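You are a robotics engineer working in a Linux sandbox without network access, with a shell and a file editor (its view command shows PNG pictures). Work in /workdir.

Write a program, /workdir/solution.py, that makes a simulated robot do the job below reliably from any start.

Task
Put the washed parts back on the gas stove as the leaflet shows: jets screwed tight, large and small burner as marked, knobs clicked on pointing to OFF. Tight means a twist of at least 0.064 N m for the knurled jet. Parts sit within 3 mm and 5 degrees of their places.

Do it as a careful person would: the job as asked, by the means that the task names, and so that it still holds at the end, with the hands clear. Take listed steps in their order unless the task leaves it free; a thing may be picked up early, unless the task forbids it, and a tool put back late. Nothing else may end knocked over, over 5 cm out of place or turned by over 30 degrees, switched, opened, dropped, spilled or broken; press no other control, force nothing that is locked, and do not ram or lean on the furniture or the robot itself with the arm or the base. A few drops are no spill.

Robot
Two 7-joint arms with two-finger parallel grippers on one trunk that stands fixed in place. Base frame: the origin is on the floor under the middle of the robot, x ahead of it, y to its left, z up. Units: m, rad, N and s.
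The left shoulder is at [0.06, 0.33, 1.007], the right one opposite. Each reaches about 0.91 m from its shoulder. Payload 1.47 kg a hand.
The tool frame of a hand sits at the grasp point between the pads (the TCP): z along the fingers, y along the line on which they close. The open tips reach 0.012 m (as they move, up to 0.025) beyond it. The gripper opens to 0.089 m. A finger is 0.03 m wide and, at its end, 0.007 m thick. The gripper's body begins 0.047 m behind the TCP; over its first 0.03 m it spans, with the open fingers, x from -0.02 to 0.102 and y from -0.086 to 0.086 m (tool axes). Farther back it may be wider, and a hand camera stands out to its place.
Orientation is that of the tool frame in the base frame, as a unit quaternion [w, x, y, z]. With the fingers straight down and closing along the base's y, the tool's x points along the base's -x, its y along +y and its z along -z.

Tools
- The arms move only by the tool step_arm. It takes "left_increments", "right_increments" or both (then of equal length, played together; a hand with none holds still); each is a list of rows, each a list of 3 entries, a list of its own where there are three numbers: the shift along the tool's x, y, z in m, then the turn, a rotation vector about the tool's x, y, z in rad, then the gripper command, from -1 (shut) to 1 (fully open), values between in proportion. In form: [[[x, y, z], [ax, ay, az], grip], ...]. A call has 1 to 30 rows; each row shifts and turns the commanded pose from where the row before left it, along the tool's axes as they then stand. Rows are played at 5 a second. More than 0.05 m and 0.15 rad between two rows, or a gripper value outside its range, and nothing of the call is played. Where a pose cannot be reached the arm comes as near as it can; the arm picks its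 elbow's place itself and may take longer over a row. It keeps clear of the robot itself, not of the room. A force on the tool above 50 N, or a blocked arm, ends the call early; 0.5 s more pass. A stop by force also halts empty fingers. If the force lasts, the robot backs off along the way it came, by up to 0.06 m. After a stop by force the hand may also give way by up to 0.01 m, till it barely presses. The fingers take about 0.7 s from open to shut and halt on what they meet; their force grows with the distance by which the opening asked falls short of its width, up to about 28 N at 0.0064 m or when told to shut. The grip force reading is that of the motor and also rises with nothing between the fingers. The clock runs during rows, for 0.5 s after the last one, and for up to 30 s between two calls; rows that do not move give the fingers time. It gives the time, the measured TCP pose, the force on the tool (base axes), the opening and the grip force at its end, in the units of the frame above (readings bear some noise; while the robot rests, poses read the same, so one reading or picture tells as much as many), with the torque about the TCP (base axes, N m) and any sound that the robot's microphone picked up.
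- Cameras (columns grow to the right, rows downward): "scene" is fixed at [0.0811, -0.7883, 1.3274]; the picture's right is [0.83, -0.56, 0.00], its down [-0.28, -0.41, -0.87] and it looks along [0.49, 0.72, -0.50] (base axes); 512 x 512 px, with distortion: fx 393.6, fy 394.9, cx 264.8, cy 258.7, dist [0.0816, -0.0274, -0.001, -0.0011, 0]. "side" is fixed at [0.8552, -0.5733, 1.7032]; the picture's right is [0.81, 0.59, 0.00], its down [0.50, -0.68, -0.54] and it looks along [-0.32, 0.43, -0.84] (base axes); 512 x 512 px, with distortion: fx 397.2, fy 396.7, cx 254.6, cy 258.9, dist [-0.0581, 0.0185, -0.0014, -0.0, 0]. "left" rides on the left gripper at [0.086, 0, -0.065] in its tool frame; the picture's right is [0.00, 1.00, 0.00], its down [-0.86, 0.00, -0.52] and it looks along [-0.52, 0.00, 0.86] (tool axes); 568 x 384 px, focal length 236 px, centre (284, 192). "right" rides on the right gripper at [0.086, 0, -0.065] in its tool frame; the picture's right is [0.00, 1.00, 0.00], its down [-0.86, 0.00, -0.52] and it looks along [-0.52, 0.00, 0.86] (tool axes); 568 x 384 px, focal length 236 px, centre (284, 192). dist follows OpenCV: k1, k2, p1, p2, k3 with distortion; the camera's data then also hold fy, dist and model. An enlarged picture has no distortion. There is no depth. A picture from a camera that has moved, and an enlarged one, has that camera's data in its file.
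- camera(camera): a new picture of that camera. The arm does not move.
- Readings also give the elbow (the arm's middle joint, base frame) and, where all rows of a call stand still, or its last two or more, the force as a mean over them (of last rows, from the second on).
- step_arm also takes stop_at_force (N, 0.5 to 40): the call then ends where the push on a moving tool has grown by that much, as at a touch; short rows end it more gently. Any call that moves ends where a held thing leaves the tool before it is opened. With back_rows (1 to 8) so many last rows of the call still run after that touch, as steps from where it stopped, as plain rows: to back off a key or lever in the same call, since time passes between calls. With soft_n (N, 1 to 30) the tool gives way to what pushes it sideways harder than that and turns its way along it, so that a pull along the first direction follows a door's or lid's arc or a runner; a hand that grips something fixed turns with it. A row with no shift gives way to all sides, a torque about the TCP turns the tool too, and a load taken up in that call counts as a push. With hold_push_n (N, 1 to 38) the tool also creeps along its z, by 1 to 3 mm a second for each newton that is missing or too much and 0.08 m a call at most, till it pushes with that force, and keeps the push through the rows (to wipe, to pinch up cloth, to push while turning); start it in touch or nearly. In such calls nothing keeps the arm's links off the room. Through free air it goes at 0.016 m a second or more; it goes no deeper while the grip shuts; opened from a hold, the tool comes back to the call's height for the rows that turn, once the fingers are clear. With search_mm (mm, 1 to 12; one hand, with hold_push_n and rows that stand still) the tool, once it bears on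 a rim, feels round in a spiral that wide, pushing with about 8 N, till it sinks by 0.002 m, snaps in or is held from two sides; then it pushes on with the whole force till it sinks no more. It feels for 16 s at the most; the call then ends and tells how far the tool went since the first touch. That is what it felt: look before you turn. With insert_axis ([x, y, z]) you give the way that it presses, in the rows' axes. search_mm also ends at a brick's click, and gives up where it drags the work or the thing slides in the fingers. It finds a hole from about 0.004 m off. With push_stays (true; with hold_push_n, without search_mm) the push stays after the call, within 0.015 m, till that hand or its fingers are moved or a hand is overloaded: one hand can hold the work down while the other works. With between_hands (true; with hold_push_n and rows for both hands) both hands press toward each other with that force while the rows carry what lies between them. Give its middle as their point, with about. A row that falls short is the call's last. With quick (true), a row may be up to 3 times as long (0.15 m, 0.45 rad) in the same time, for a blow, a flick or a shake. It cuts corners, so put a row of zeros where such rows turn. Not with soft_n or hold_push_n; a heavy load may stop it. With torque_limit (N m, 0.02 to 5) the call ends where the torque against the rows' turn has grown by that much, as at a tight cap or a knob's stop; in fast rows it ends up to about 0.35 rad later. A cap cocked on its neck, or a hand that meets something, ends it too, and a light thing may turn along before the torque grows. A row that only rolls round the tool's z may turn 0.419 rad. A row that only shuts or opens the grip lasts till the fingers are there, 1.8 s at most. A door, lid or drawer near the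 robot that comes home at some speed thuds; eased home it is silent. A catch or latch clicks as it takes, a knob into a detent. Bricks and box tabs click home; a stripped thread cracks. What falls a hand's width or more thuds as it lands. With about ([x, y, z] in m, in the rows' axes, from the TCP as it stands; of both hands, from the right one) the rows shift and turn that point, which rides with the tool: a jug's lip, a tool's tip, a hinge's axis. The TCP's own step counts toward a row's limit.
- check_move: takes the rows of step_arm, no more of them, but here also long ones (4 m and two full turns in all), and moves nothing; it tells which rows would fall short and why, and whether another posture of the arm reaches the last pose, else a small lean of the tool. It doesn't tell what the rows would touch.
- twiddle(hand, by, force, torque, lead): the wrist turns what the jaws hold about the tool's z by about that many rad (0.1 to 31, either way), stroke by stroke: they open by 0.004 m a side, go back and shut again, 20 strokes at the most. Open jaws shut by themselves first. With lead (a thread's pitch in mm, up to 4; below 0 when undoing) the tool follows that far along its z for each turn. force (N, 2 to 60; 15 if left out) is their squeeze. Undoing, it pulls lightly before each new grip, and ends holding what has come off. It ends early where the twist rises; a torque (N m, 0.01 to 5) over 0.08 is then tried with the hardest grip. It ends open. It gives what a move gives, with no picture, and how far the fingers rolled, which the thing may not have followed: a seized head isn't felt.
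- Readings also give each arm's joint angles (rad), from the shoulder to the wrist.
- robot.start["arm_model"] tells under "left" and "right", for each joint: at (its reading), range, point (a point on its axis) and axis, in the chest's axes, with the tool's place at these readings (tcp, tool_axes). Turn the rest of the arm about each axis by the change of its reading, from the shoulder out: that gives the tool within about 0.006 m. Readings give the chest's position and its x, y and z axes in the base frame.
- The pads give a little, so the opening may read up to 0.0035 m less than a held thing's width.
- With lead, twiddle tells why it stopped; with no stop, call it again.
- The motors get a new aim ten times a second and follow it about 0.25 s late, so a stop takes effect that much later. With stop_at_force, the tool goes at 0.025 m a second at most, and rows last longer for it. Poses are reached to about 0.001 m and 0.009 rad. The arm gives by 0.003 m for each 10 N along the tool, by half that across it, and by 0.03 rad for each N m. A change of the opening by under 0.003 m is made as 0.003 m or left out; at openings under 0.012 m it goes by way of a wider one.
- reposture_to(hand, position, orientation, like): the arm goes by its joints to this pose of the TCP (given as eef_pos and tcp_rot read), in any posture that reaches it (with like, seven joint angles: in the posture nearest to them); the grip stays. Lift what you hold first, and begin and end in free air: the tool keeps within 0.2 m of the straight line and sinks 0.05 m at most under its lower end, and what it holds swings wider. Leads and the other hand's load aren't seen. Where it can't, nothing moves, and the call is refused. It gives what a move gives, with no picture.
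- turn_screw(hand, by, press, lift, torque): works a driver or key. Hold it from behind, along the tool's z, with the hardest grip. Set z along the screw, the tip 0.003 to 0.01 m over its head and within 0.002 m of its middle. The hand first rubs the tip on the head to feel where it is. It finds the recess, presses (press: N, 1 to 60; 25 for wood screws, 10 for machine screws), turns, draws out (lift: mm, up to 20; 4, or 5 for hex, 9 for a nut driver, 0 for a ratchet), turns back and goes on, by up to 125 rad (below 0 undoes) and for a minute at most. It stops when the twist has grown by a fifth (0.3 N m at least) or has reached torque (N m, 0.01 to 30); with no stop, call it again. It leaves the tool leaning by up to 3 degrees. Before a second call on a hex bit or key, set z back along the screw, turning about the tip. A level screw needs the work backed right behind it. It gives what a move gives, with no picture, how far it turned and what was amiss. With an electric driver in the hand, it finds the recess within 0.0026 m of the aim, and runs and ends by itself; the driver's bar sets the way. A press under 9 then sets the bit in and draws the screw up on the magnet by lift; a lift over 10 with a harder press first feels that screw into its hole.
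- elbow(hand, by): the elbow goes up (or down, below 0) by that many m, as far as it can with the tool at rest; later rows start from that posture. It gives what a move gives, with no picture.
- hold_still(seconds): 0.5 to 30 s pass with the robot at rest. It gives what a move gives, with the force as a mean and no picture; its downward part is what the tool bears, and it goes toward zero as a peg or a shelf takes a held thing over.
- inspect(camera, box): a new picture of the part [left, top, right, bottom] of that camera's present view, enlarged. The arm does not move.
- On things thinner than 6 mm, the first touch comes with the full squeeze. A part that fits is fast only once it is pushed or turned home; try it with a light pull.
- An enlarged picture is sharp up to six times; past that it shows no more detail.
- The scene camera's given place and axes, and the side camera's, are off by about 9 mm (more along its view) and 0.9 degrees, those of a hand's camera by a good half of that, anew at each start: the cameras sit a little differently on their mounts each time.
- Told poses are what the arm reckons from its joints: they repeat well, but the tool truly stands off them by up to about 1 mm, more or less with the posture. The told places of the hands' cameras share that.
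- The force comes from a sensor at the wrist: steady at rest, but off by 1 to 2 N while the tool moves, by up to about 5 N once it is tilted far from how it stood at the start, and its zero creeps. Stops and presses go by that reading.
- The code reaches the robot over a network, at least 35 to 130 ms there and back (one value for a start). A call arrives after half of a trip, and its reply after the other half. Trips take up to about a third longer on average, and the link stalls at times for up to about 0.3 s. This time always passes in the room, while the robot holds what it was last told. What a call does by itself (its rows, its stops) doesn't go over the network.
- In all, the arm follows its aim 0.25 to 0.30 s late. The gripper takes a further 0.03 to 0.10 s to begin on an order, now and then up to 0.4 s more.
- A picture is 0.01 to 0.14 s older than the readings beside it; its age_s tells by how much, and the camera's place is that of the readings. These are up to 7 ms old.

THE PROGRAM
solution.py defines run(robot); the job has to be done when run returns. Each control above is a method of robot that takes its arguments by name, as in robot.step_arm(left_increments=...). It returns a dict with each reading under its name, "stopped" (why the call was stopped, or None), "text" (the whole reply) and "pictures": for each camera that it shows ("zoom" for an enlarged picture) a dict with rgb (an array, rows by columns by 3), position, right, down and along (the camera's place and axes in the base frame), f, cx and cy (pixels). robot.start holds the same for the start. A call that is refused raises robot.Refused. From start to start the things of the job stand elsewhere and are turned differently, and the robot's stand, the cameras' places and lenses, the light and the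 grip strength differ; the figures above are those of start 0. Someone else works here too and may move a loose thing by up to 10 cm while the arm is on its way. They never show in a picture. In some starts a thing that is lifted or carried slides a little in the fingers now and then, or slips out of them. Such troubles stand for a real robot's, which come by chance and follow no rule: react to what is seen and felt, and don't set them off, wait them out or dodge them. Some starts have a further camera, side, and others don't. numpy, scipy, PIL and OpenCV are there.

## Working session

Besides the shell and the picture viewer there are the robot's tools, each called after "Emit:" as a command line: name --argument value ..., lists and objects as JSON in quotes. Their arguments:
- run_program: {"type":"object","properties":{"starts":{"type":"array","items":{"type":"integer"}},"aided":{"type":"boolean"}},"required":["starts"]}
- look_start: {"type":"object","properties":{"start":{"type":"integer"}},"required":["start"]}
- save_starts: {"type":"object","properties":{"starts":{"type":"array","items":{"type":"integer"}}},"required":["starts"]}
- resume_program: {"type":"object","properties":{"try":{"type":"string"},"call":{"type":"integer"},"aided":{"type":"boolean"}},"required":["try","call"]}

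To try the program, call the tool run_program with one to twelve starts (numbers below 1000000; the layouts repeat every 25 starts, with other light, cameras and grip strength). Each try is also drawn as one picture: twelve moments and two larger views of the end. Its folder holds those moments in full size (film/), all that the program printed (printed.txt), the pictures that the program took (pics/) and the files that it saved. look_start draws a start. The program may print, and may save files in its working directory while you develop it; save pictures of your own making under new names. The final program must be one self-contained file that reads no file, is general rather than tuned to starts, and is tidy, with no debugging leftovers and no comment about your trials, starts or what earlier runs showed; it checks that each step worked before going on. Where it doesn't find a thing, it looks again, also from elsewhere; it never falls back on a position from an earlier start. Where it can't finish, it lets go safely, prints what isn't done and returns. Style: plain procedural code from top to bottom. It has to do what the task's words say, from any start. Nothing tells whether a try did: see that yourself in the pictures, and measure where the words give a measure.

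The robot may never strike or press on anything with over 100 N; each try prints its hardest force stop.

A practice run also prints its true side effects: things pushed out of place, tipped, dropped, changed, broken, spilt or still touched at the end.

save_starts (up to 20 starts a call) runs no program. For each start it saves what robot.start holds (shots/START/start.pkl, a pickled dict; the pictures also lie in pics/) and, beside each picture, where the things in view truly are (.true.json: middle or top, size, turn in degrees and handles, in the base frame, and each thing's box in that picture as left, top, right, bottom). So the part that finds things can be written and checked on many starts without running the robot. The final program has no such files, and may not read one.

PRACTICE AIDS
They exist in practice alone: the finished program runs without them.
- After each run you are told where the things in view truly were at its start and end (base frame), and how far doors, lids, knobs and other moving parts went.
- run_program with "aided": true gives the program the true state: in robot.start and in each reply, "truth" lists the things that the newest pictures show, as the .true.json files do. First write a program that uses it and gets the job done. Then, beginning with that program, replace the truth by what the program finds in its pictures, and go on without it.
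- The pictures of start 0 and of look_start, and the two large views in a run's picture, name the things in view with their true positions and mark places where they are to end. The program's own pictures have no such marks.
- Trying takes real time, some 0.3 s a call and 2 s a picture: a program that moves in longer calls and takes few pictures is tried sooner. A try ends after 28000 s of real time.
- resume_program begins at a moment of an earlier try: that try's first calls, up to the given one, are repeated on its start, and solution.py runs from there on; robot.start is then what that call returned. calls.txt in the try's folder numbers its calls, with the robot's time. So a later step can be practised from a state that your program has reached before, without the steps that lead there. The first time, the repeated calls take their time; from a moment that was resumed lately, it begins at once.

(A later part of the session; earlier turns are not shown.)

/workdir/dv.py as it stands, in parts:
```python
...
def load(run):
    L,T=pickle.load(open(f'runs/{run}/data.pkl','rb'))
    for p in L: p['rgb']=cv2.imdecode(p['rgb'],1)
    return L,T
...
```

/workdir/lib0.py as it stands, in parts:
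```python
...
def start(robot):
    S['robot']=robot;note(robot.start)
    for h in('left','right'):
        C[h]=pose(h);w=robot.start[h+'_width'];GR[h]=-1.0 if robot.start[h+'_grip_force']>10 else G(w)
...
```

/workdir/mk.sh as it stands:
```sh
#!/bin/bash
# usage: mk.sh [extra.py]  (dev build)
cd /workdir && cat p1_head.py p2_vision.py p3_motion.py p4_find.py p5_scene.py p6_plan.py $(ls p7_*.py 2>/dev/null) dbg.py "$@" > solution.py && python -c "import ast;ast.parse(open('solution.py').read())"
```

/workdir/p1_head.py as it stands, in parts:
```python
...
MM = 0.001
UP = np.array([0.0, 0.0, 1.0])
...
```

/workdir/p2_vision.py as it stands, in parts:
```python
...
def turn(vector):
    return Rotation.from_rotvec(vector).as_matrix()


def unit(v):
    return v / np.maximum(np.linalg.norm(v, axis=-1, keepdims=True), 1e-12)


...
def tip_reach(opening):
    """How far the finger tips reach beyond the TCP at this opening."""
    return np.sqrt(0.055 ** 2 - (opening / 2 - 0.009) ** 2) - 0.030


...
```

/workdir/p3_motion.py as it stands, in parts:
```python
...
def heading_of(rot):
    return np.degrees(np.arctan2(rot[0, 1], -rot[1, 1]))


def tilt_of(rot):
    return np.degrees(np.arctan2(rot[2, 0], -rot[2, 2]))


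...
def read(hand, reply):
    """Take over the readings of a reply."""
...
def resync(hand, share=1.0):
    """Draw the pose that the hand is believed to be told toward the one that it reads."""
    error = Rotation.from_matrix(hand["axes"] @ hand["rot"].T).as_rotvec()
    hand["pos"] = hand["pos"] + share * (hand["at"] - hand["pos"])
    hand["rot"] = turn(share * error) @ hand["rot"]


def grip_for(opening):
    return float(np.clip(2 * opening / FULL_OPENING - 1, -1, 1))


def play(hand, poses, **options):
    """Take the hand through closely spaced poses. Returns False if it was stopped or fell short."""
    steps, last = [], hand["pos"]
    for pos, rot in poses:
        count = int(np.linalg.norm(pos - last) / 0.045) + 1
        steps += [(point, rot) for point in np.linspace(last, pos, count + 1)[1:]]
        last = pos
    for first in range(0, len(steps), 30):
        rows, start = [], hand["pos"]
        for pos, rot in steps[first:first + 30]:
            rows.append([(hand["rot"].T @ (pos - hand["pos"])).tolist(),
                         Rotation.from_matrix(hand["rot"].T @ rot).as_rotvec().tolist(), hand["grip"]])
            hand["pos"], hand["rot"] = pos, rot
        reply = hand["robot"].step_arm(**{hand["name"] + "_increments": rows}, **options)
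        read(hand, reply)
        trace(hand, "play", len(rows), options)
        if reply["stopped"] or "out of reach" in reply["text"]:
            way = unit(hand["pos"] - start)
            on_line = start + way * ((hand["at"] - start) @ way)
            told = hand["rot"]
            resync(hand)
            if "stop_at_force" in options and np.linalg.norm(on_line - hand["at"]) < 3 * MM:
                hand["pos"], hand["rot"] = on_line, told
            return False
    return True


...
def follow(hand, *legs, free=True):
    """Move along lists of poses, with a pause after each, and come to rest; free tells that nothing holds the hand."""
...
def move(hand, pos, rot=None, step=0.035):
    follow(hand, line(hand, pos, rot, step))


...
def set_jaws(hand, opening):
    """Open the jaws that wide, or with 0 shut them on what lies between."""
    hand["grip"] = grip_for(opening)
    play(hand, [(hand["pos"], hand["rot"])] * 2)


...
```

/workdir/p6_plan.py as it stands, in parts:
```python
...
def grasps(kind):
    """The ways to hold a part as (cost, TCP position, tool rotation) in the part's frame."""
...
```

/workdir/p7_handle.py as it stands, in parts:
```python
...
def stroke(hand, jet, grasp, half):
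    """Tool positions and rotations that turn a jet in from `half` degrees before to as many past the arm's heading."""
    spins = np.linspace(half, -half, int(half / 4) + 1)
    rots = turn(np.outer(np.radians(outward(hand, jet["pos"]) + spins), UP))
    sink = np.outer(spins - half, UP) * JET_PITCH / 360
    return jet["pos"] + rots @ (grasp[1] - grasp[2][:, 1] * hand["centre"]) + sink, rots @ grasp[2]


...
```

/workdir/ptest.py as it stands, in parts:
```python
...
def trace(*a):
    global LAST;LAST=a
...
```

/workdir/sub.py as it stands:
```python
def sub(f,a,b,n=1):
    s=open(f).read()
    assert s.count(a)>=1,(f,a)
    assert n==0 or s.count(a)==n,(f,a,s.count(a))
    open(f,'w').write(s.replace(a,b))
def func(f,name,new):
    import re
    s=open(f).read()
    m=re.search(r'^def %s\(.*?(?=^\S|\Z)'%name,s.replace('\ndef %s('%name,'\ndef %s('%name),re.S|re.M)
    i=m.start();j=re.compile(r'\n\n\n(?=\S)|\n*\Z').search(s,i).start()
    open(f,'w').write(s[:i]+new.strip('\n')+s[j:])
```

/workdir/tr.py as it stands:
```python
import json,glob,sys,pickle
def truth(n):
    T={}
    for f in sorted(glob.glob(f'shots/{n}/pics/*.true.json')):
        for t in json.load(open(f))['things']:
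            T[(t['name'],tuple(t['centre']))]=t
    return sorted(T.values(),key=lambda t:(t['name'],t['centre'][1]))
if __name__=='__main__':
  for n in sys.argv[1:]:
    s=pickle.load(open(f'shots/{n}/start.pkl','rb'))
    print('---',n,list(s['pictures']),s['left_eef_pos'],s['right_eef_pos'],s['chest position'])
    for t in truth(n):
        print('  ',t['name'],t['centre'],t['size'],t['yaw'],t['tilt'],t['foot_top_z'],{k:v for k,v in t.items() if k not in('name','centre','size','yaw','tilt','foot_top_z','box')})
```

```bash
cd /workdir; python - <<'E'
import glob,re
for f in sorted(glob.glob('runs/02[01]*/log.txt')):
    cur=None
    for l in open(f):
        if l.startswith('#') and ' strokes ' in l:
            if cur: print(cur)
            p=l.split(); cur='%s %s half %s tilt %s:'%(f[5:16],p[1],p[3],re.sub(r'\[.*\]','',l).split()[5][:3])
        elif l.startswith('#') and ' twist ' in l: cur+=' '+l.split()[4]
    if cur: print(cur)
E
python - <<'E'
import tr,pickle,numpy as np
for n in range(18):
    s=pickle.load(open(f'shots/{n}/start.pkl','rb'));T=tr.truth(n)
    c=[t for t in T if 'stove' in t['name']][0]
    print(n,c['centre'][:2],c['yaw'],np.round(s['chest position'],3),[(t['name'].split()[-1],np.round(np.array(t['centre'][:2])-c['centre'][:2]-[.03,0],3).tolist(),t['tilt']) for t in T if t['tilt']>2])
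E
```

```text
020_start0/ l half 60 tilt 0.0: 15 15 15 15 15 15 15 15 13 1 0
020_start0/ r half 60 tilt 0.0: 15 15 15 15 15 15 15 15 14 0 0
020_start1/ r half 45 tilt 30.: 11 11 11 11 11 11 11 11 11 11 11 11 0 4
020_start1/ r half 60 tilt 10.: 2 3 14 11 0 15 15 15 14 1 0
020_start2/ l half 45 tilt 30.: 11 11 11 11 11 11 11 11 11 11 11 11 6 0
020_start2/ r half 60 tilt 10.: 15 15 15 15 15 15 15 15 14 0 0
020_start3/ l half 45 tilt 30.: 11 11 11 11 11 11 11 11 11 11 11 9 1 1
020_start3/ r half 60 tilt 10.: 15 15 15 15 15 15 15 15 14 0 0
020_start4/ l half 60 tilt 10.: 15 15 15 15 15 15 15 15 14 0 0
020_start4/ r half 60 tilt 0.0: 15 15 15 15 15 15 15 15 13 0 0
020_start6/ r half 60 tilt 0.0: 15 15 15 15 15 15 15 15 14 0 0
020_start6/ r half 60 tilt 0.0: 15 15 15 15 15 15 15 15 14 0 0
020_start8/ l half 60 tilt 30.: 15 15 15 15 15 15 15 15 15 5 0
020_start8/ r half 60 tilt 10.: 15 15 15 15 15 15 15 15 14 0 0
021_start12 l half 60 tilt 0.0: 15 15 15 15 15 15 15 15 14 0 0
021_start13 r half 45 tilt 30.: 11 11 11 11 11 11 11 11 11 11 11 11 0 4 3 9 4
021_start14 r half 60 tilt 0.0: 15 15 15 15 15 15 15 15 13 0 0
021_start14 r half 60 tilt 0.0: 15 15 15 15 15 15 15 15 14 0 0
021_start15 r half 60 tilt 30.: 15 15 15 15 15 15 15 15 15 6 0 0
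021_start15 r half 60 tilt 0.0: 15 15 15 15 15 15 15 15 14 0 0
021_start16 r half 60 tilt 0.0: 15 15 15 15 15 15 15 15 13 0 0
021_start16 r half 60 tilt 0.0: 15 15 15 15 15 15 15 15 13 0 0
021_start17 r half 60 tilt 20.: 15 15 15 15 15 15 15 15 14 0 0
021_start17 r half 60 tilt 0.0: 15 15 15 15 15 15 15 15 13 0 0
0 [0.669, -0.01] -90.0 [-0.    -0.     1.007] [('knob', [-0.255, 0.041], 25)]
1 [0.718, -0.068] -90.0 [-0.     0.     1.007] [('knob', [-0.256, -0.083], 24), ('support', [0.141, 0.326], 5)]
2 [0.719, -0.11] -90.0 [-0.     0.     1.007] []
3 [0.719, -0.11] -90.0 [0.    0.    1.007] [('knob', [-0.254, 0.184], 27), ('cap', [-0.254, 0.42], 26)]
4 [0.669, -0.06] -90.0 [-0.     0.     1.007] [('ring', [-0.248, 0.454], 19), ('ring', [-0.258, -0.421], 17)]
5 [0.718, -0.102] -90.0 [ 0.    -0.     1.007] []
6 [0.627, -0.066] -89.0 [0.    0.    1.007] [('knob', [-0.251, -0.119], 30)]
7 [0.719, -0.06] -90.0 [ 0.    -0.     1.007] [('knob', [-0.257, 0.05], 23)]
8 [0.719, -0.06] -90.0 [0.    0.    1.007] [('jet', [-0.262, -0.182], 90)]
9 [0.619, -0.01] -90.0 [-0.    -0.     1.007] []
10 [0.716, -0.116] -90.0 [-0.    -0.     1.007] []
11 [0.616, -0.047] -90.0 [ 0.    -0.     1.007] [('knob', [-0.252, -0.096], 30), ('jet', [-0.276, -0.173], 180)]
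12 [0.619, -0.06] -90.0 [ 0.    -0.     1.007] [('knob', [-0.252, 0.177], 34), ('ring', [-0.251, -0.425], 22)]
13 [0.729, -0.112] -91.0 [ 0.    -0.     1.007] [('knob', [-0.255, 0.132], 22), ('ring', [-0.262, -0.436], 18)]
14 [0.599, -0.063] -90.0 [ 0.    -0.     1.007] []
15 [0.669, -0.01] -90.0 [0.    0.    1.007] [('knob', [-0.254, -0.174], 27), ('knob', [-0.253, 0.39], 29)]
16 [0.619, -0.06] -90.0 [-0.    -0.     1.007] []
17 [0.669, -0.06] -90.0 [ 0.    -0.     1.007] [('jet', [-0.274, -0.042], 180)]
```

```bash
cd /workdir && grep -h strokes runs/02[01]*/log.txt | awk '{print $4,$5,$6,$7,$8,$9,$10}' | sort | uniq -c; cat > t4.py <<'E'
exec(open('ptest.py').read().split('import os')[0])
for c,p,r in grasps('jet'):
    if r[2,2]<-0.8:
        tip=(p+r[:,2]*tip_reach(0.015))/MM
        t=tilt_of(r); line_z=tip[2]-tip[0]*np.tan(np.radians(t))
        print('t%3.0f cost %.2f tip %s line at axis %.1f corner %.1f  across at axis %.1f'%(t,c,tip.round(1),line_z,tip[2]-15*abs(r[2,0]),-tip[0]/np.cos(np.radians(t))))
E
python t4.py
```

```text
      1 45 1.277 [-0.0025 0. 0.0334] 30.0 0.3108
      1 45 1.277 [-0.0025 0. 0.0334] 30.0 0.3354
      1 45 1.277 [-0.0025 0. 0.0334] 30.0 0.3424
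      1 45 1.277 [-0.0025 0. 0.0334] 30.0 0.361
      2 60 0.7717 [0. 0. 0.0317] 0.0 0.16
      2 60 0.7717 [0. 0. 0.0317] 0.0 0.1602
      2 60 0.7717 [0. 0. 0.0317] 0.0 0.1603
      1 60 0.7717 [0. 0. 0.0317] 0.0 0.163
      1 60 0.7717 [0. 0. 0.0317] 0.0 0.1854
      1 60 0.7717 [0. 0. 0.0317] 0.0 0.1864
      1 60 0.7717 [0. 0. 0.0317] 0.0 0.226
      1 60 0.7717 [0. 0. 0.0317] 0.0 0.309
      1 60 0.7717 [0. 0. 0.0317] 0.0 0.3523
      1 60 0.9728 [0.0013 0. 0.0322] 10.0 0.2379
      1 60 0.9728 [0.0013 0. 0.0322] 10.0 0.2435
      1 60 0.9728 [0.0013 0. 0.0322] 10.0 0.2592
      1 60 0.9728 [0.0013 0. 0.0322] 10.0 0.3061
      1 60 0.9728 [0.0013 0. 0.0322] 10.0 0.3402
      1 60 1.277 [-0.0025 0. 0.0334] 30.0 0.503
      1 60 1.277 [-0.0025 0. 0.0334] 30.0 0.6492
      1 60 1.2948 [0.0014 0. 0.0335] 20.0 0.43
t  0 cost 1.44 tip [0.  0.  9.2] line at axis 9.2 corner 9.2  across at axis -0.0
t  0 cost 1.12 tip [0. 0. 8.] line at axis 8.0 corner 8.0  across at axis -0.0
t  0 cost 0.77 tip [0.  0.  6.7] line at axis 6.7 corner 6.7  across at axis -0.0
t  0 cost 1.57 tip [5.  0.  9.2] line at axis 9.2 corner 9.2  across at axis -5.0
t  0 cost 1.25 tip [5. 0. 8.] line at axis 8.0 corner 8.0  across at axis -5.0
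t  0 cost 0.90 tip [5.  0.  6.7] line at axis 6.7 corner 6.7  across at axis -5.0
t  0 cost 1.57 tip [-5.   0.   9.2] line at axis 9.2 corner 9.2  across at axis 5.0
t  0 cost 1.25 tip [-5.  0.  8.] line at axis 8.0 corner 8.0  across at axis 5.0
t  0 cost 0.90 tip [-5.   0.   6.7] line at axis 6.7 corner 6.7  across at axis 5.0
t  0 cost 1.86 tip [9.  0.  9.2] line at axis 9.2 corner 9.2  across at axis -9.0
t  0 cost 1.53 tip [9. 0. 8.] line at axis 8.0 corner 8.0  across at axis -9.0
t  0 cost 1.18 tip [9.  0.  6.7] line at axis 6.7 corner 6.7  across at axis -9.0
t  0 cost 1.86 tip [-9.   0.   9.2] line at axis 9.2 corner 9.2  across at axis 9.0
t  0 cost 1.53 tip [-9.  0.  8.] line at axis 8.0 corner 8.0  across at axis 9.0
t  0 cost 1.18 tip [-9.   0.   6.7] line at axis 6.7 corner 6.7  across at axis 9.0
t 10 cost 1.53 tip [0.3 0.  9.2] line at axis 9.2 corner 6.6  across at axis -0.3
t 10 cost 1.20 tip [0.5 0.  8. ] line at axis 8.0 corner 5.4  across at axis -0.5
t 10 cost 1.66 tip [ 5.2  0.  10.1] line at axis 9.2 corner 7.5  across at axis -5.3
t 10 cost 1.33 tip [5.4 0.  8.9] line at axis 8.0 corner 6.3  across at axis -5.5
t 10 cost 0.97 tip [5.7 0.  7.6] line at axis 6.6 corner 5.0  across at axis -5.8
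t 10 cost 1.66 tip [-4.6  0.   8.4] line at axis 9.2 corner 5.8  across at axis 4.7
t 10 cost 1.33 tip [-4.4  0.   7.2] line at axis 8.0 corner 4.6  across at axis 4.5
t 10 cost 1.94 tip [ 9.2  0.  10.8] line at axis 9.2 corner 8.2  across at axis -9.3
t 10 cost 1.61 tip [9.4 0.  9.6] line at axis 8.0 corner 7.0  across at axis -9.5
t 10 cost 1.26 tip [9.6 0.  8.3] line at axis 6.6 corner 5.7  across at axis -9.8
t 10 cost 1.94 tip [-8.6  0.   7.7] line at axis 9.2 corner 5.1  across at axis 8.7
t 20 cost 1.73 tip [ 5.3  0.  11. ] line at axis 9.1 corner 5.9  across at axis -5.7
t 20 cost 1.38 tip [5.7 0.  9.9] line at axis 7.8 corner 4.8  across at axis -6.1
t 20 cost 2.01 tip [ 9.1  0.  12.4] line at axis 9.1 corner 7.3  across at axis -9.7
t 20 cost 1.67 tip [ 9.5  0.  11.3] line at axis 7.8 corner 6.1  across at axis -10.1
t 20 cost 1.29 tip [ 9.9  0.  10. ] line at axis 6.4 corner 4.9  across at axis -10.6
t 30 cost 1.78 tip [ 5.2  0.  11.9] line at axis 8.9 corner 4.4  across at axis -6.0
t 30 cost 2.06 tip [ 8.7  0.  13.9] line at axis 8.9 corner 6.4  across at axis -10.0
t 30 cost 1.68 tip [ 9.3  0.  12.9] line at axis 7.5 corner 5.4  across at axis -10.7
t 30 cost 1.28 tip [ 9.9  0.  11.8] line at axis 6.0 corner 4.3  across at axis -11.5
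t-10 cost 1.53 tip [-0.3  0.   9.2] line at axis 9.2 corner 6.6  across at axis 0.3
t-10 cost 1.20 tip [-0.5  0.   8. ] line at axis 8.0 corner 5.4  across at axis 0.5
t-10 cost 1.66 tip [4.6 0.  8.4] line at axis 9.2 corner 5.8  across at axis -4.7
t-10 cost 1.33 tip [4.4 0.  7.2] line at axis 8.0 corner 4.6  across at axis -4.5
t-10 cost 1.66 tip [-5.2  0.  10.1] line at axis 9.2 corner 7.5  across at axis 5.3
t-10 cost 1.33 tip [-5.4  0.   8.9] line at axis 8.0 corner 6.3  across at axis 5.5
t-10 cost 0.97 tip [-5.7  0.   7.6] line at axis 6.6 corner 5.0  across at axis 5.8
t-10 cost 1.94 tip [8.6 0.  7.7] line at axis 9.2 corner 5.1  across at axis -8.7
t-10 cost 1.94 tip [-9.2  0.  10.8] line at axis 9.2 corner 8.2  across at axis 9.3
t-10 cost 1.61 tip [-9.4  0.   9.6] line at axis 8.0 corner 7.0  across at axis 9.5
t-10 cost 1.26 tip [-9.6  0.   8.3] line at axis 6.6 corner 5.7  across at axis 9.8
```

```bash
cd /workdir && grep -n " 34[45]\.\| 347\." runs/021_start13/calls.txt; grep -h "strokes\|!placed" runs/021_start13/log.txt | cut -c1-150
cat > exp3.py <<'E'

def run(robot):
    st = robot.start
    h = dict(robot=robot, name="right", side=-1, shoulder=np.array([0.06, -0.33, 1.007]), grip=grip_for(0.027), bias=np.zeros(3), centre=0.0)
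    read(h, st); h.update(pos=h["at"], rot=h["axes"])
    G = [g for g in grasps("jet") if g[2][2, 2] < -0.8]
    def pick(t, cost): return min(G, key=lambda g: abs(tilt_of(g[2]) - t) + abs(g[0] - cost))
    g0 = pick(30, 1.28)
    jet = dict(pos=h["at"] - turn(UP * np.radians(heading_of(h["axes"]))) @ g0[1] + np.array([-0.0003, -0.0002, -0.0004]))
    for name, g, dz in (("30 corner", g0, 0), ("30 mid", pick(30, 1.78), -0.001), ("20 corner", pick(20, 1.29), 0), ("20 mid", pick(20, 1.38), 0)):
        poss, rots = stroke(h, dict(pos=jet["pos"] + UP * dz), g, 33)
        poses = list(zip(poss, rots))
        move(h, h["pos"] + UP * 0.02)
        move(h, poss[0] + UP * 0.02, rots[0]); move(h, poss[0], step=0.005); move(h, poss[0])
        out = []
        for limit in (0.05, 0.065, 0.08, 0.095, 0.11) * 2:
            set_jaws(h, 0)
            t0 = h["torque"][2]; gf = h["reply"]["right_grip_force"]
            play(h, poses[1:], torque_limit=limit)
            reached = np.argmax((rots * h["axes"]).sum(axis=(1, 2)))
            out.append("%.3f:%d(%.2f)" % (limit, reached, h["torque"][2]))
            set_jaws(h, 0.027)
            follow(h, poses[reached::-1], free=False)
        print(name, "grip", gf, "n", len(poses) - 1, " ".join(out))
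    move(h, h["pos"] + UP * 0.05)
E
sed -i 's/count = int(np.linalg.norm(pos - last) \/ 0.045) + 1/count = int(np.linalg.norm(pos - last) \/ 0.045) + 1/' p3_motion.py
python - <<'E'
from sub import *
func('p3_motion.py','play','''def play(hand, poses, **options):
    """Take the hand through closely spaced poses. Returns False if it was stopped or fell short."""
    steps = []
    for (pos0, rot0), (pos, rot) in zip([(hand["pos"], hand["rot"])] + poses, poses):
        spin = Rotation.from_matrix(rot @ rot0.T).as_rotvec()
        count = int(max(np.linalg.norm(pos - pos0) / 0.045, np.linalg.norm(spin) / 0.149)) + 1
        steps += [(pos - (pos - pos0) * t, turn(-spin * t) @ rot) for t in np.arange(count)[::-1] / count]
    for first in range(0, len(steps), 30):
        rows, start = [], hand["pos"]
        for pos, rot in steps[first:first + 30]:
            rows.append([(hand["rot"].T @ (pos - hand["pos"])).tolist(),
                         Rotation.from_matrix(hand["rot"].T @ rot).as_rotvec().tolist(), hand["grip"]])
            hand["pos"], hand["rot"] = pos, rot
        reply = hand["robot"].step_arm(**{hand["name"] + "_increments": rows}, **options)
        read(hand, reply)
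        trace(hand, "play", len(rows), options)
        if reply["stopped"] or "out of reach" in reply["text"]:
            way = unit(hand["pos"] - start)
            on_line = start + way * ((hand["at"] - start) @ way)
            told = hand["rot"]
            resync(hand)
            if "stop_at_force" in options and np.linalg.norm(on_line - hand["at"]) < 3 * MM:
                hand["pos"], hand["rot"] = on_line, told
            return False
    return True
''')
E
./mk.sh exp3.py
```

```text
222:222 344.5 s step_arm
223:223 345.9 s step_arm
224:224 347.2 s step_arm
# r !placed jet[[ 0.759  -0.02    0.8176] l0.0 y-1 s0.40] [-0.012  -0.0935 -1.3756] 0.4012 True ov88
# r strokes 45 1.277 [-0.0025  0.      0.0334] 30.0 0.3108 -0.0008
```

Emit:
resume_program --try "021_start13" --call 223

```text
start 13: the program ran to its end; ended at 602 s after 177 calls; force stops 0; side effects: none; picture: runs/025_start13/film.png
truly, at the start (base frame, m): gas stove middle [0.729, -0.112, 0.787], turned -91.0 degrees; drip dish middle [0.599, 0.18, 0.756], turned -91.0 degrees; large burner base middle [0.781, -0.56, 0.767], turned -130.0 degrees; large flame ring middle [0.723, 0.337, 0.755], turned -151.0 degrees; large burner cap middle [0.594, -0.554, 0.756], turned -22.0 degrees; pan support middle [0.779, 0.182, 0.782], turned -91.0 degrees; drip dish middle [0.591, -0.4, 0.756], turned -91.0 degrees; small burner base middle [0.594, 0.343, 0.767], turned -99.0 degrees; small flame ring middle [0.497, -0.548, 0.752], turned 65.0 degrees; small burner cap middle [0.527, 0.317, 0.756], turned 64.0 degrees; pan support middle [0.77, -0.408, 0.782], turned -91.0 degrees; knurled jet middle [0.491, -0.032, 0.749], turned 25.0 degrees; gas knob middle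 [0.504, 0.02, 0.757], turned -30.0 degrees; knurled jet middle [0.577, -0.073, 0.759], turned 28.0 degrees; gas knob middle [0.527, -0.217, 0.761], turned 46.0 degrees
truly, at the end (base frame, m): gas stove middle [0.728, -0.112, 0.787], turned -91.0 degrees; drip dish middle [0.599, 0.18, 0.756], turned -91.0 degrees; large burner base middle [0.781, -0.56, 0.767], turned -130.0 degrees; large flame ring middle [0.723, 0.337, 0.755], turned -151.0 degrees; large burner cap middle [0.594, -0.554, 0.756], turned -22.0 degrees; pan support middle [0.779, 0.182, 0.782], turned -91.0 degrees; drip dish middle [0.591, -0.4, 0.756], turned -91.0 degrees; small burner base middle [0.594, 0.343, 0.767], turned -99.0 degrees; small flame ring middle [0.496, -0.548, 0.752], turned 66.0 degrees; small burner cap middle [0.527, 0.317, 0.756], turned 64.0 degrees; pan support middle [0.77, -0.408, 0.782], turned -91.0 degrees; knurled jet middle [0.759, -0.02, 0.825], turned 103.0 degrees; gas knob middle [0.503, 0.02, 0.756], turned -30.0 degrees; knurled jet middle [0.577, -0.073, 0.759], turned 28.0 degrees; gas knob middle [0.527, -0.217, 0.761], turned 46.0 degrees; draining board middle [0.69, -0.112, 0.748], turned -91.0 degrees
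30 corner grip 26.8 n 8 0.050:0(-0.11) 0.065:3(-0.11) 0.080:5(-0.13) 0.095:2(-0.11) 0.110:2(-0.08) 0.050:0(-0.10) 0.065:3(-0.10) 0.080:4(-0.11) 0.095:2(-0.07) 0.110:0(-0.09)
30 mid grip 26.8 n 8 0.050:0(-0.08) 0.065:2(-0.09) 0.080:0(-0.04) 0.095:2(0.00) 0.110:8(0.03) 0.050:0(-0.07) 0.065:4(-0.12) 0.080:2(-0.09) 0.095:2(-0.07) 0.110:2(-0.06)
20 corner grip 26.8 n 8 0.050:0(-0.06) 0.065:0(-0.09) 0.080:4(-0.13) 0.095:2(-0.08) 0.110:5(-0.09) 0.050:0(-0.10) 0.065:4(-0.13) 0.080:2(-0.07) 0.095:8(-0.05) 0.110:2(-0.05)
20 mid grip 27.1 n 8 0.050:0(-0.07) 0.065:0(-0.09) 0.080:2(-0.11) 0.095:2(-0.07) 0.110:0(-0.12) 0.050:0(-0.07) 0.065:5(-0.08) 0.080:8(0.10) 0.095:2(-0.09) 0.110:0(-0.08)
```

```bash
cd /workdir && grep "torque_limit" runs/025_start13/log.txt | sed -E 's/\[ +/[/g; s/ +/ /g; s/ q \[.*\] \{/ {/; s/ at \[[^]]*\]//; s/\(right hand\)//; s/torque_limit/tl/' | cut -c1-140 | head -22; python - <<'E'
import re,numpy as np
rows=[]
for l in open('/workdir/runs/025_start13/log.txt'):
    m=re.search(r' h(-?\d+) t.* T \[([^\]]*)\] w ([\d.]+)',l)
    if m: rows.append((int(m[1]),float(m[2].split()[2]),float(m[3]),'torque_limit' in l))
R=np.array(rows)
for name,sel in (('open',R[:,2]>20),('shut still',(R[:,2]<20)&(R[:,3]==0)),('after turn',R[:,3]==1)):
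    print(name,sel.sum(),R[sel,1].mean().round(3),R[sel,1].std().round(3))
E
```

```text
 354.5 r n8 h56 t30 err [1.6 -1.9 1.5] F [1.7 -0.5 1.6] T [-0.1 0.04 -0.11] w 14.8 {'tl': 0.05} stopped in row 2 : the torque grew by the am
 359.8 r n8 h35 t30 err [0.5 -2.4 1.1] F [-0.5 -0.3 1.5] T [0.04 0.02 -0.11] w 14.8 {'tl': 0.065} stopped in row 4 : the torque grew by the 
 366.4 r n8 h18 t30 err [0.4 -1.7 1. ] F [0.5 1.5 1. ] T [-0.02 0. -0.13] w 14.8 {'tl': 0.08} stopped in row 6 : the torque grew by the amou
 372.7 r n8 h38 t31 err [0.8 -2.1 1.2] F [-0.5 0.8 1.4] T [-0.03 0. -0.11] w 14.8 {'tl': 0.095} stopped in row 3 : the torque grew by the am
 378.5 r n8 h38 t30 err [1.1 -1.9 0.9] F [0.4 0.5 0.8] T [-0.02 0. -0.08] w 14.8 {'tl': 0.11} stopped in row 3 : the torque grew by the amou
 383.4 r n8 h57 t30 err [1.4 -2.3 1. ] F [1.2 0.6 0.3] T [-0.01 0.01 -0.1 ] w 14.8 {'tl': 0.05} stopped in row 2 : the torque grew by the am
 388.5 r n8 h36 t30 err [0.3 -2.1 1.4] F [0.2 1.3 0.3] T [0.02 0.06 -0.1 ] w 14.8 {'tl': 0.065} stopped in row 4 : the torque grew by the am
 394.7 r n8 h20 t30 err [0.4 -1.6 0.9] F [0.2 1. 1.4] T [0.03 0.03 -0.11] w 14.8 {'tl': 0.08} stopped in row 5 : the torque grew by the amou
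 400.9 r n8 h38 t30 err [0.2 -2.5 1.3] F [0.1 1.2 1.1] T [0.01 0.04 -0.07] w 14.8 {'tl': 0.095} stopped in row 3 : the torque grew by the am
 405.9 r n8 h55 t30 err [1.4 -1.8 1.4] F [0.8 2.2 1. ] T [0.02 0.02 -0.09] w 14.8 {'tl': 0.11} stopped in row 2 : the torque grew by the amo
 416.9 r n8 h56 t30 err [2.3 -8.1 1.4] F [0.4 0.2 1. ] T [-0.06 0.08 -0.08] w 14.8 {'tl': 0.05} stopped in row 2 : the torque grew by the am
 422.2 r n8 h39 t30 err [0.8 -6.1 1.6] F [-0.9 -0.2 0.6] T [0.03 0.02 -0.09] w 14.8 {'tl': 0.065} stopped in row 3 : the torque grew by the 
 427.4 r n8 h56 t30 err [2.4 -7.4 1.6] F [-0.3 -0.9 0.5] T [-0.05 0.08 -0.04] w 14.8 {'tl': 0.08} stopped in row 2 : the torque grew by the 
 432.5 r n8 h39 t30 err [1.6 -5.6 1.7] F [0.3 -0.2 1.3] T [0.02 0.04 0. ] w 14.8 {'tl': 0.095} stopped in row 3 : the torque grew by the amo
 439.6 r n8 h-9 t31 err [1.4 -0.8 1.6] F [-0.1 -0.3 0.2] T [-0.07 -0.06 0.03] w 14.8 {'tl': 0.11} stopped in row 8 : the torque grew by the 
 445.7 r n8 h56 t30 err [3.1 -7. 1.8] F [0.5 0.1 0.9] T [0.02 0.08 -0.07] w 14.8 {'tl': 0.05} stopped in row 2 : the torque grew by the amou
 451.5 r n8 h21 t30 err [0.4 -3.6 1.6] F [0.5 0.3 1.1] T [0.01 0.01 -0.12] w 14.8 {'tl': 0.065} stopped in row 5 : the torque grew by the am
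 458.0 r n8 h39 t30 err [1.8 -5.6 1.7] F [0.1 1.3 0.7] T [0.01 0.02 -0.09] w 14.8 {'tl': 0.08} stopped in row 3 : the torque grew by the amo
 463.7 r n8 h39 t30 err [1.9 -5.2 1.6] F [0.1 1. 1.5] T [0. 0.02 -0.07] w 14.8 {'tl': 0.095} stopped in row 3 : the torque grew by the amoun
 469.2 r n8 h38 t30 err [1.5 -5.6 1.6] F [0.2 0. 1. ] T [0. 0. -0.06] w 14.8 {'tl': 0.11} stopped in row 3 : the torque grew by the amount a
 480.9 r n8 h56 t20 err [-0.5 1.3 0.4] F [0.3 0.5 0.7] T [-0.01 0.01 -0.06] w 14.8 {'tl': 0.05} stopped in row 2 : the torque grew by the am
 485.4 r n8 h57 t20 err [-0.5 1.4 0.4] F [-0.1 0.7 0.3] T [-0.04 0.1 -0.09] w 14.8 {'tl': 0.065} stopped in row 2 : the torque grew by the a
open 97 -0.028 0.017
shut still 40 -0.02 0.021
after turn 40 -0.078 0.043
```

```bash
cd /workdir && python - <<'E'
import re,glob,numpy as np,collections
A=collections.defaultdict(list)
for f in sorted(glob.glob('runs/02[01]*/log.txt')):
    L=open(f).read().split('\n');on=False
    for l in L:
        if l.startswith('#') and ' strokes ' in l: on=True;base=[];st=[];side=l.split()[1]
        elif on and l.startswith('#') and (' tight ' in l or 'STOPPED' in l):
            on=False;g=np.array(st[-2:] if len(st)<6 else st[-5:])-np.mean(base);A[tilt]+=list(g);print(f[5:16],side,tilt,g.round(3),end=' | ')
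        elif on:
            m=re.search(r' t(-?\d+) err.* T \[([^\]]*)\] w ([\d.]+)',l)
            if m:
                tz=float(m[2].split()[2]);tilt=int(round(abs(int(m[1]))/10)*10)
                if float(m[3])>20: base.append(tz)
                elif 'torque grew' in l: st.append(tz)
print()
for k,v in sorted(A.items()): print(k,len(v),np.mean(v).round(3),np.std(v).round(3))
E
```

```text
020_start0/ l 0 [-0.012 -0.082] | 020_start0/ r 0 [-0.087 -0.077] | 020_start1/ r 30 [-0.066 -0.096] | 020_start1/ r 10 [-0.006 -0.036 -0.076 -0.106  0.004] | 020_start2/ l 30 [-0.092 -0.032] | 020_start2/ r 10 [-0.077 -0.087] | 020_start3/ l 30 [ 0.018  0.018 -0.062 -0.072 -0.112] | 020_start3/ r 10 [-0.099 -0.089] | 020_start4/ l 10 [-0.078 -0.098] | 020_start4/ r 0 [-0.101 -0.111] | 020_start6/ r 0 [-0.062 -0.072] | 020_start6/ r 0 [-0.077 -0.087] | 020_start8/ l 30 [-0.099 -0.069] | 020_start8/ r 10 [-0.097 -0.117] | 021_start12 l 0 [-0.092 -0.082] | 021_start13 r 30 [-0.072 -0.092 -0.112 -0.062 -0.032] | 021_start14 r 0 [-0.085 -0.115] | 021_start14 r 0 [-0.078 -0.078] | 021_start15 r 30 [-0.125 -0.115] | 021_start15 r 0 [-0.089 -0.079] | 021_start16 r 0 [-0.086 -0.076] | 021_start16 r 0 [-0.059 -0.049] | 021_start17 r 20 [-0.075 -0.045] | 021_start17 r 0 [-0.075 -0.055] | 
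0 24 -0.078 0.02
10 13 -0.074 0.036
20 2 -0.06 0.015
30 18 -0.071 0.041
```

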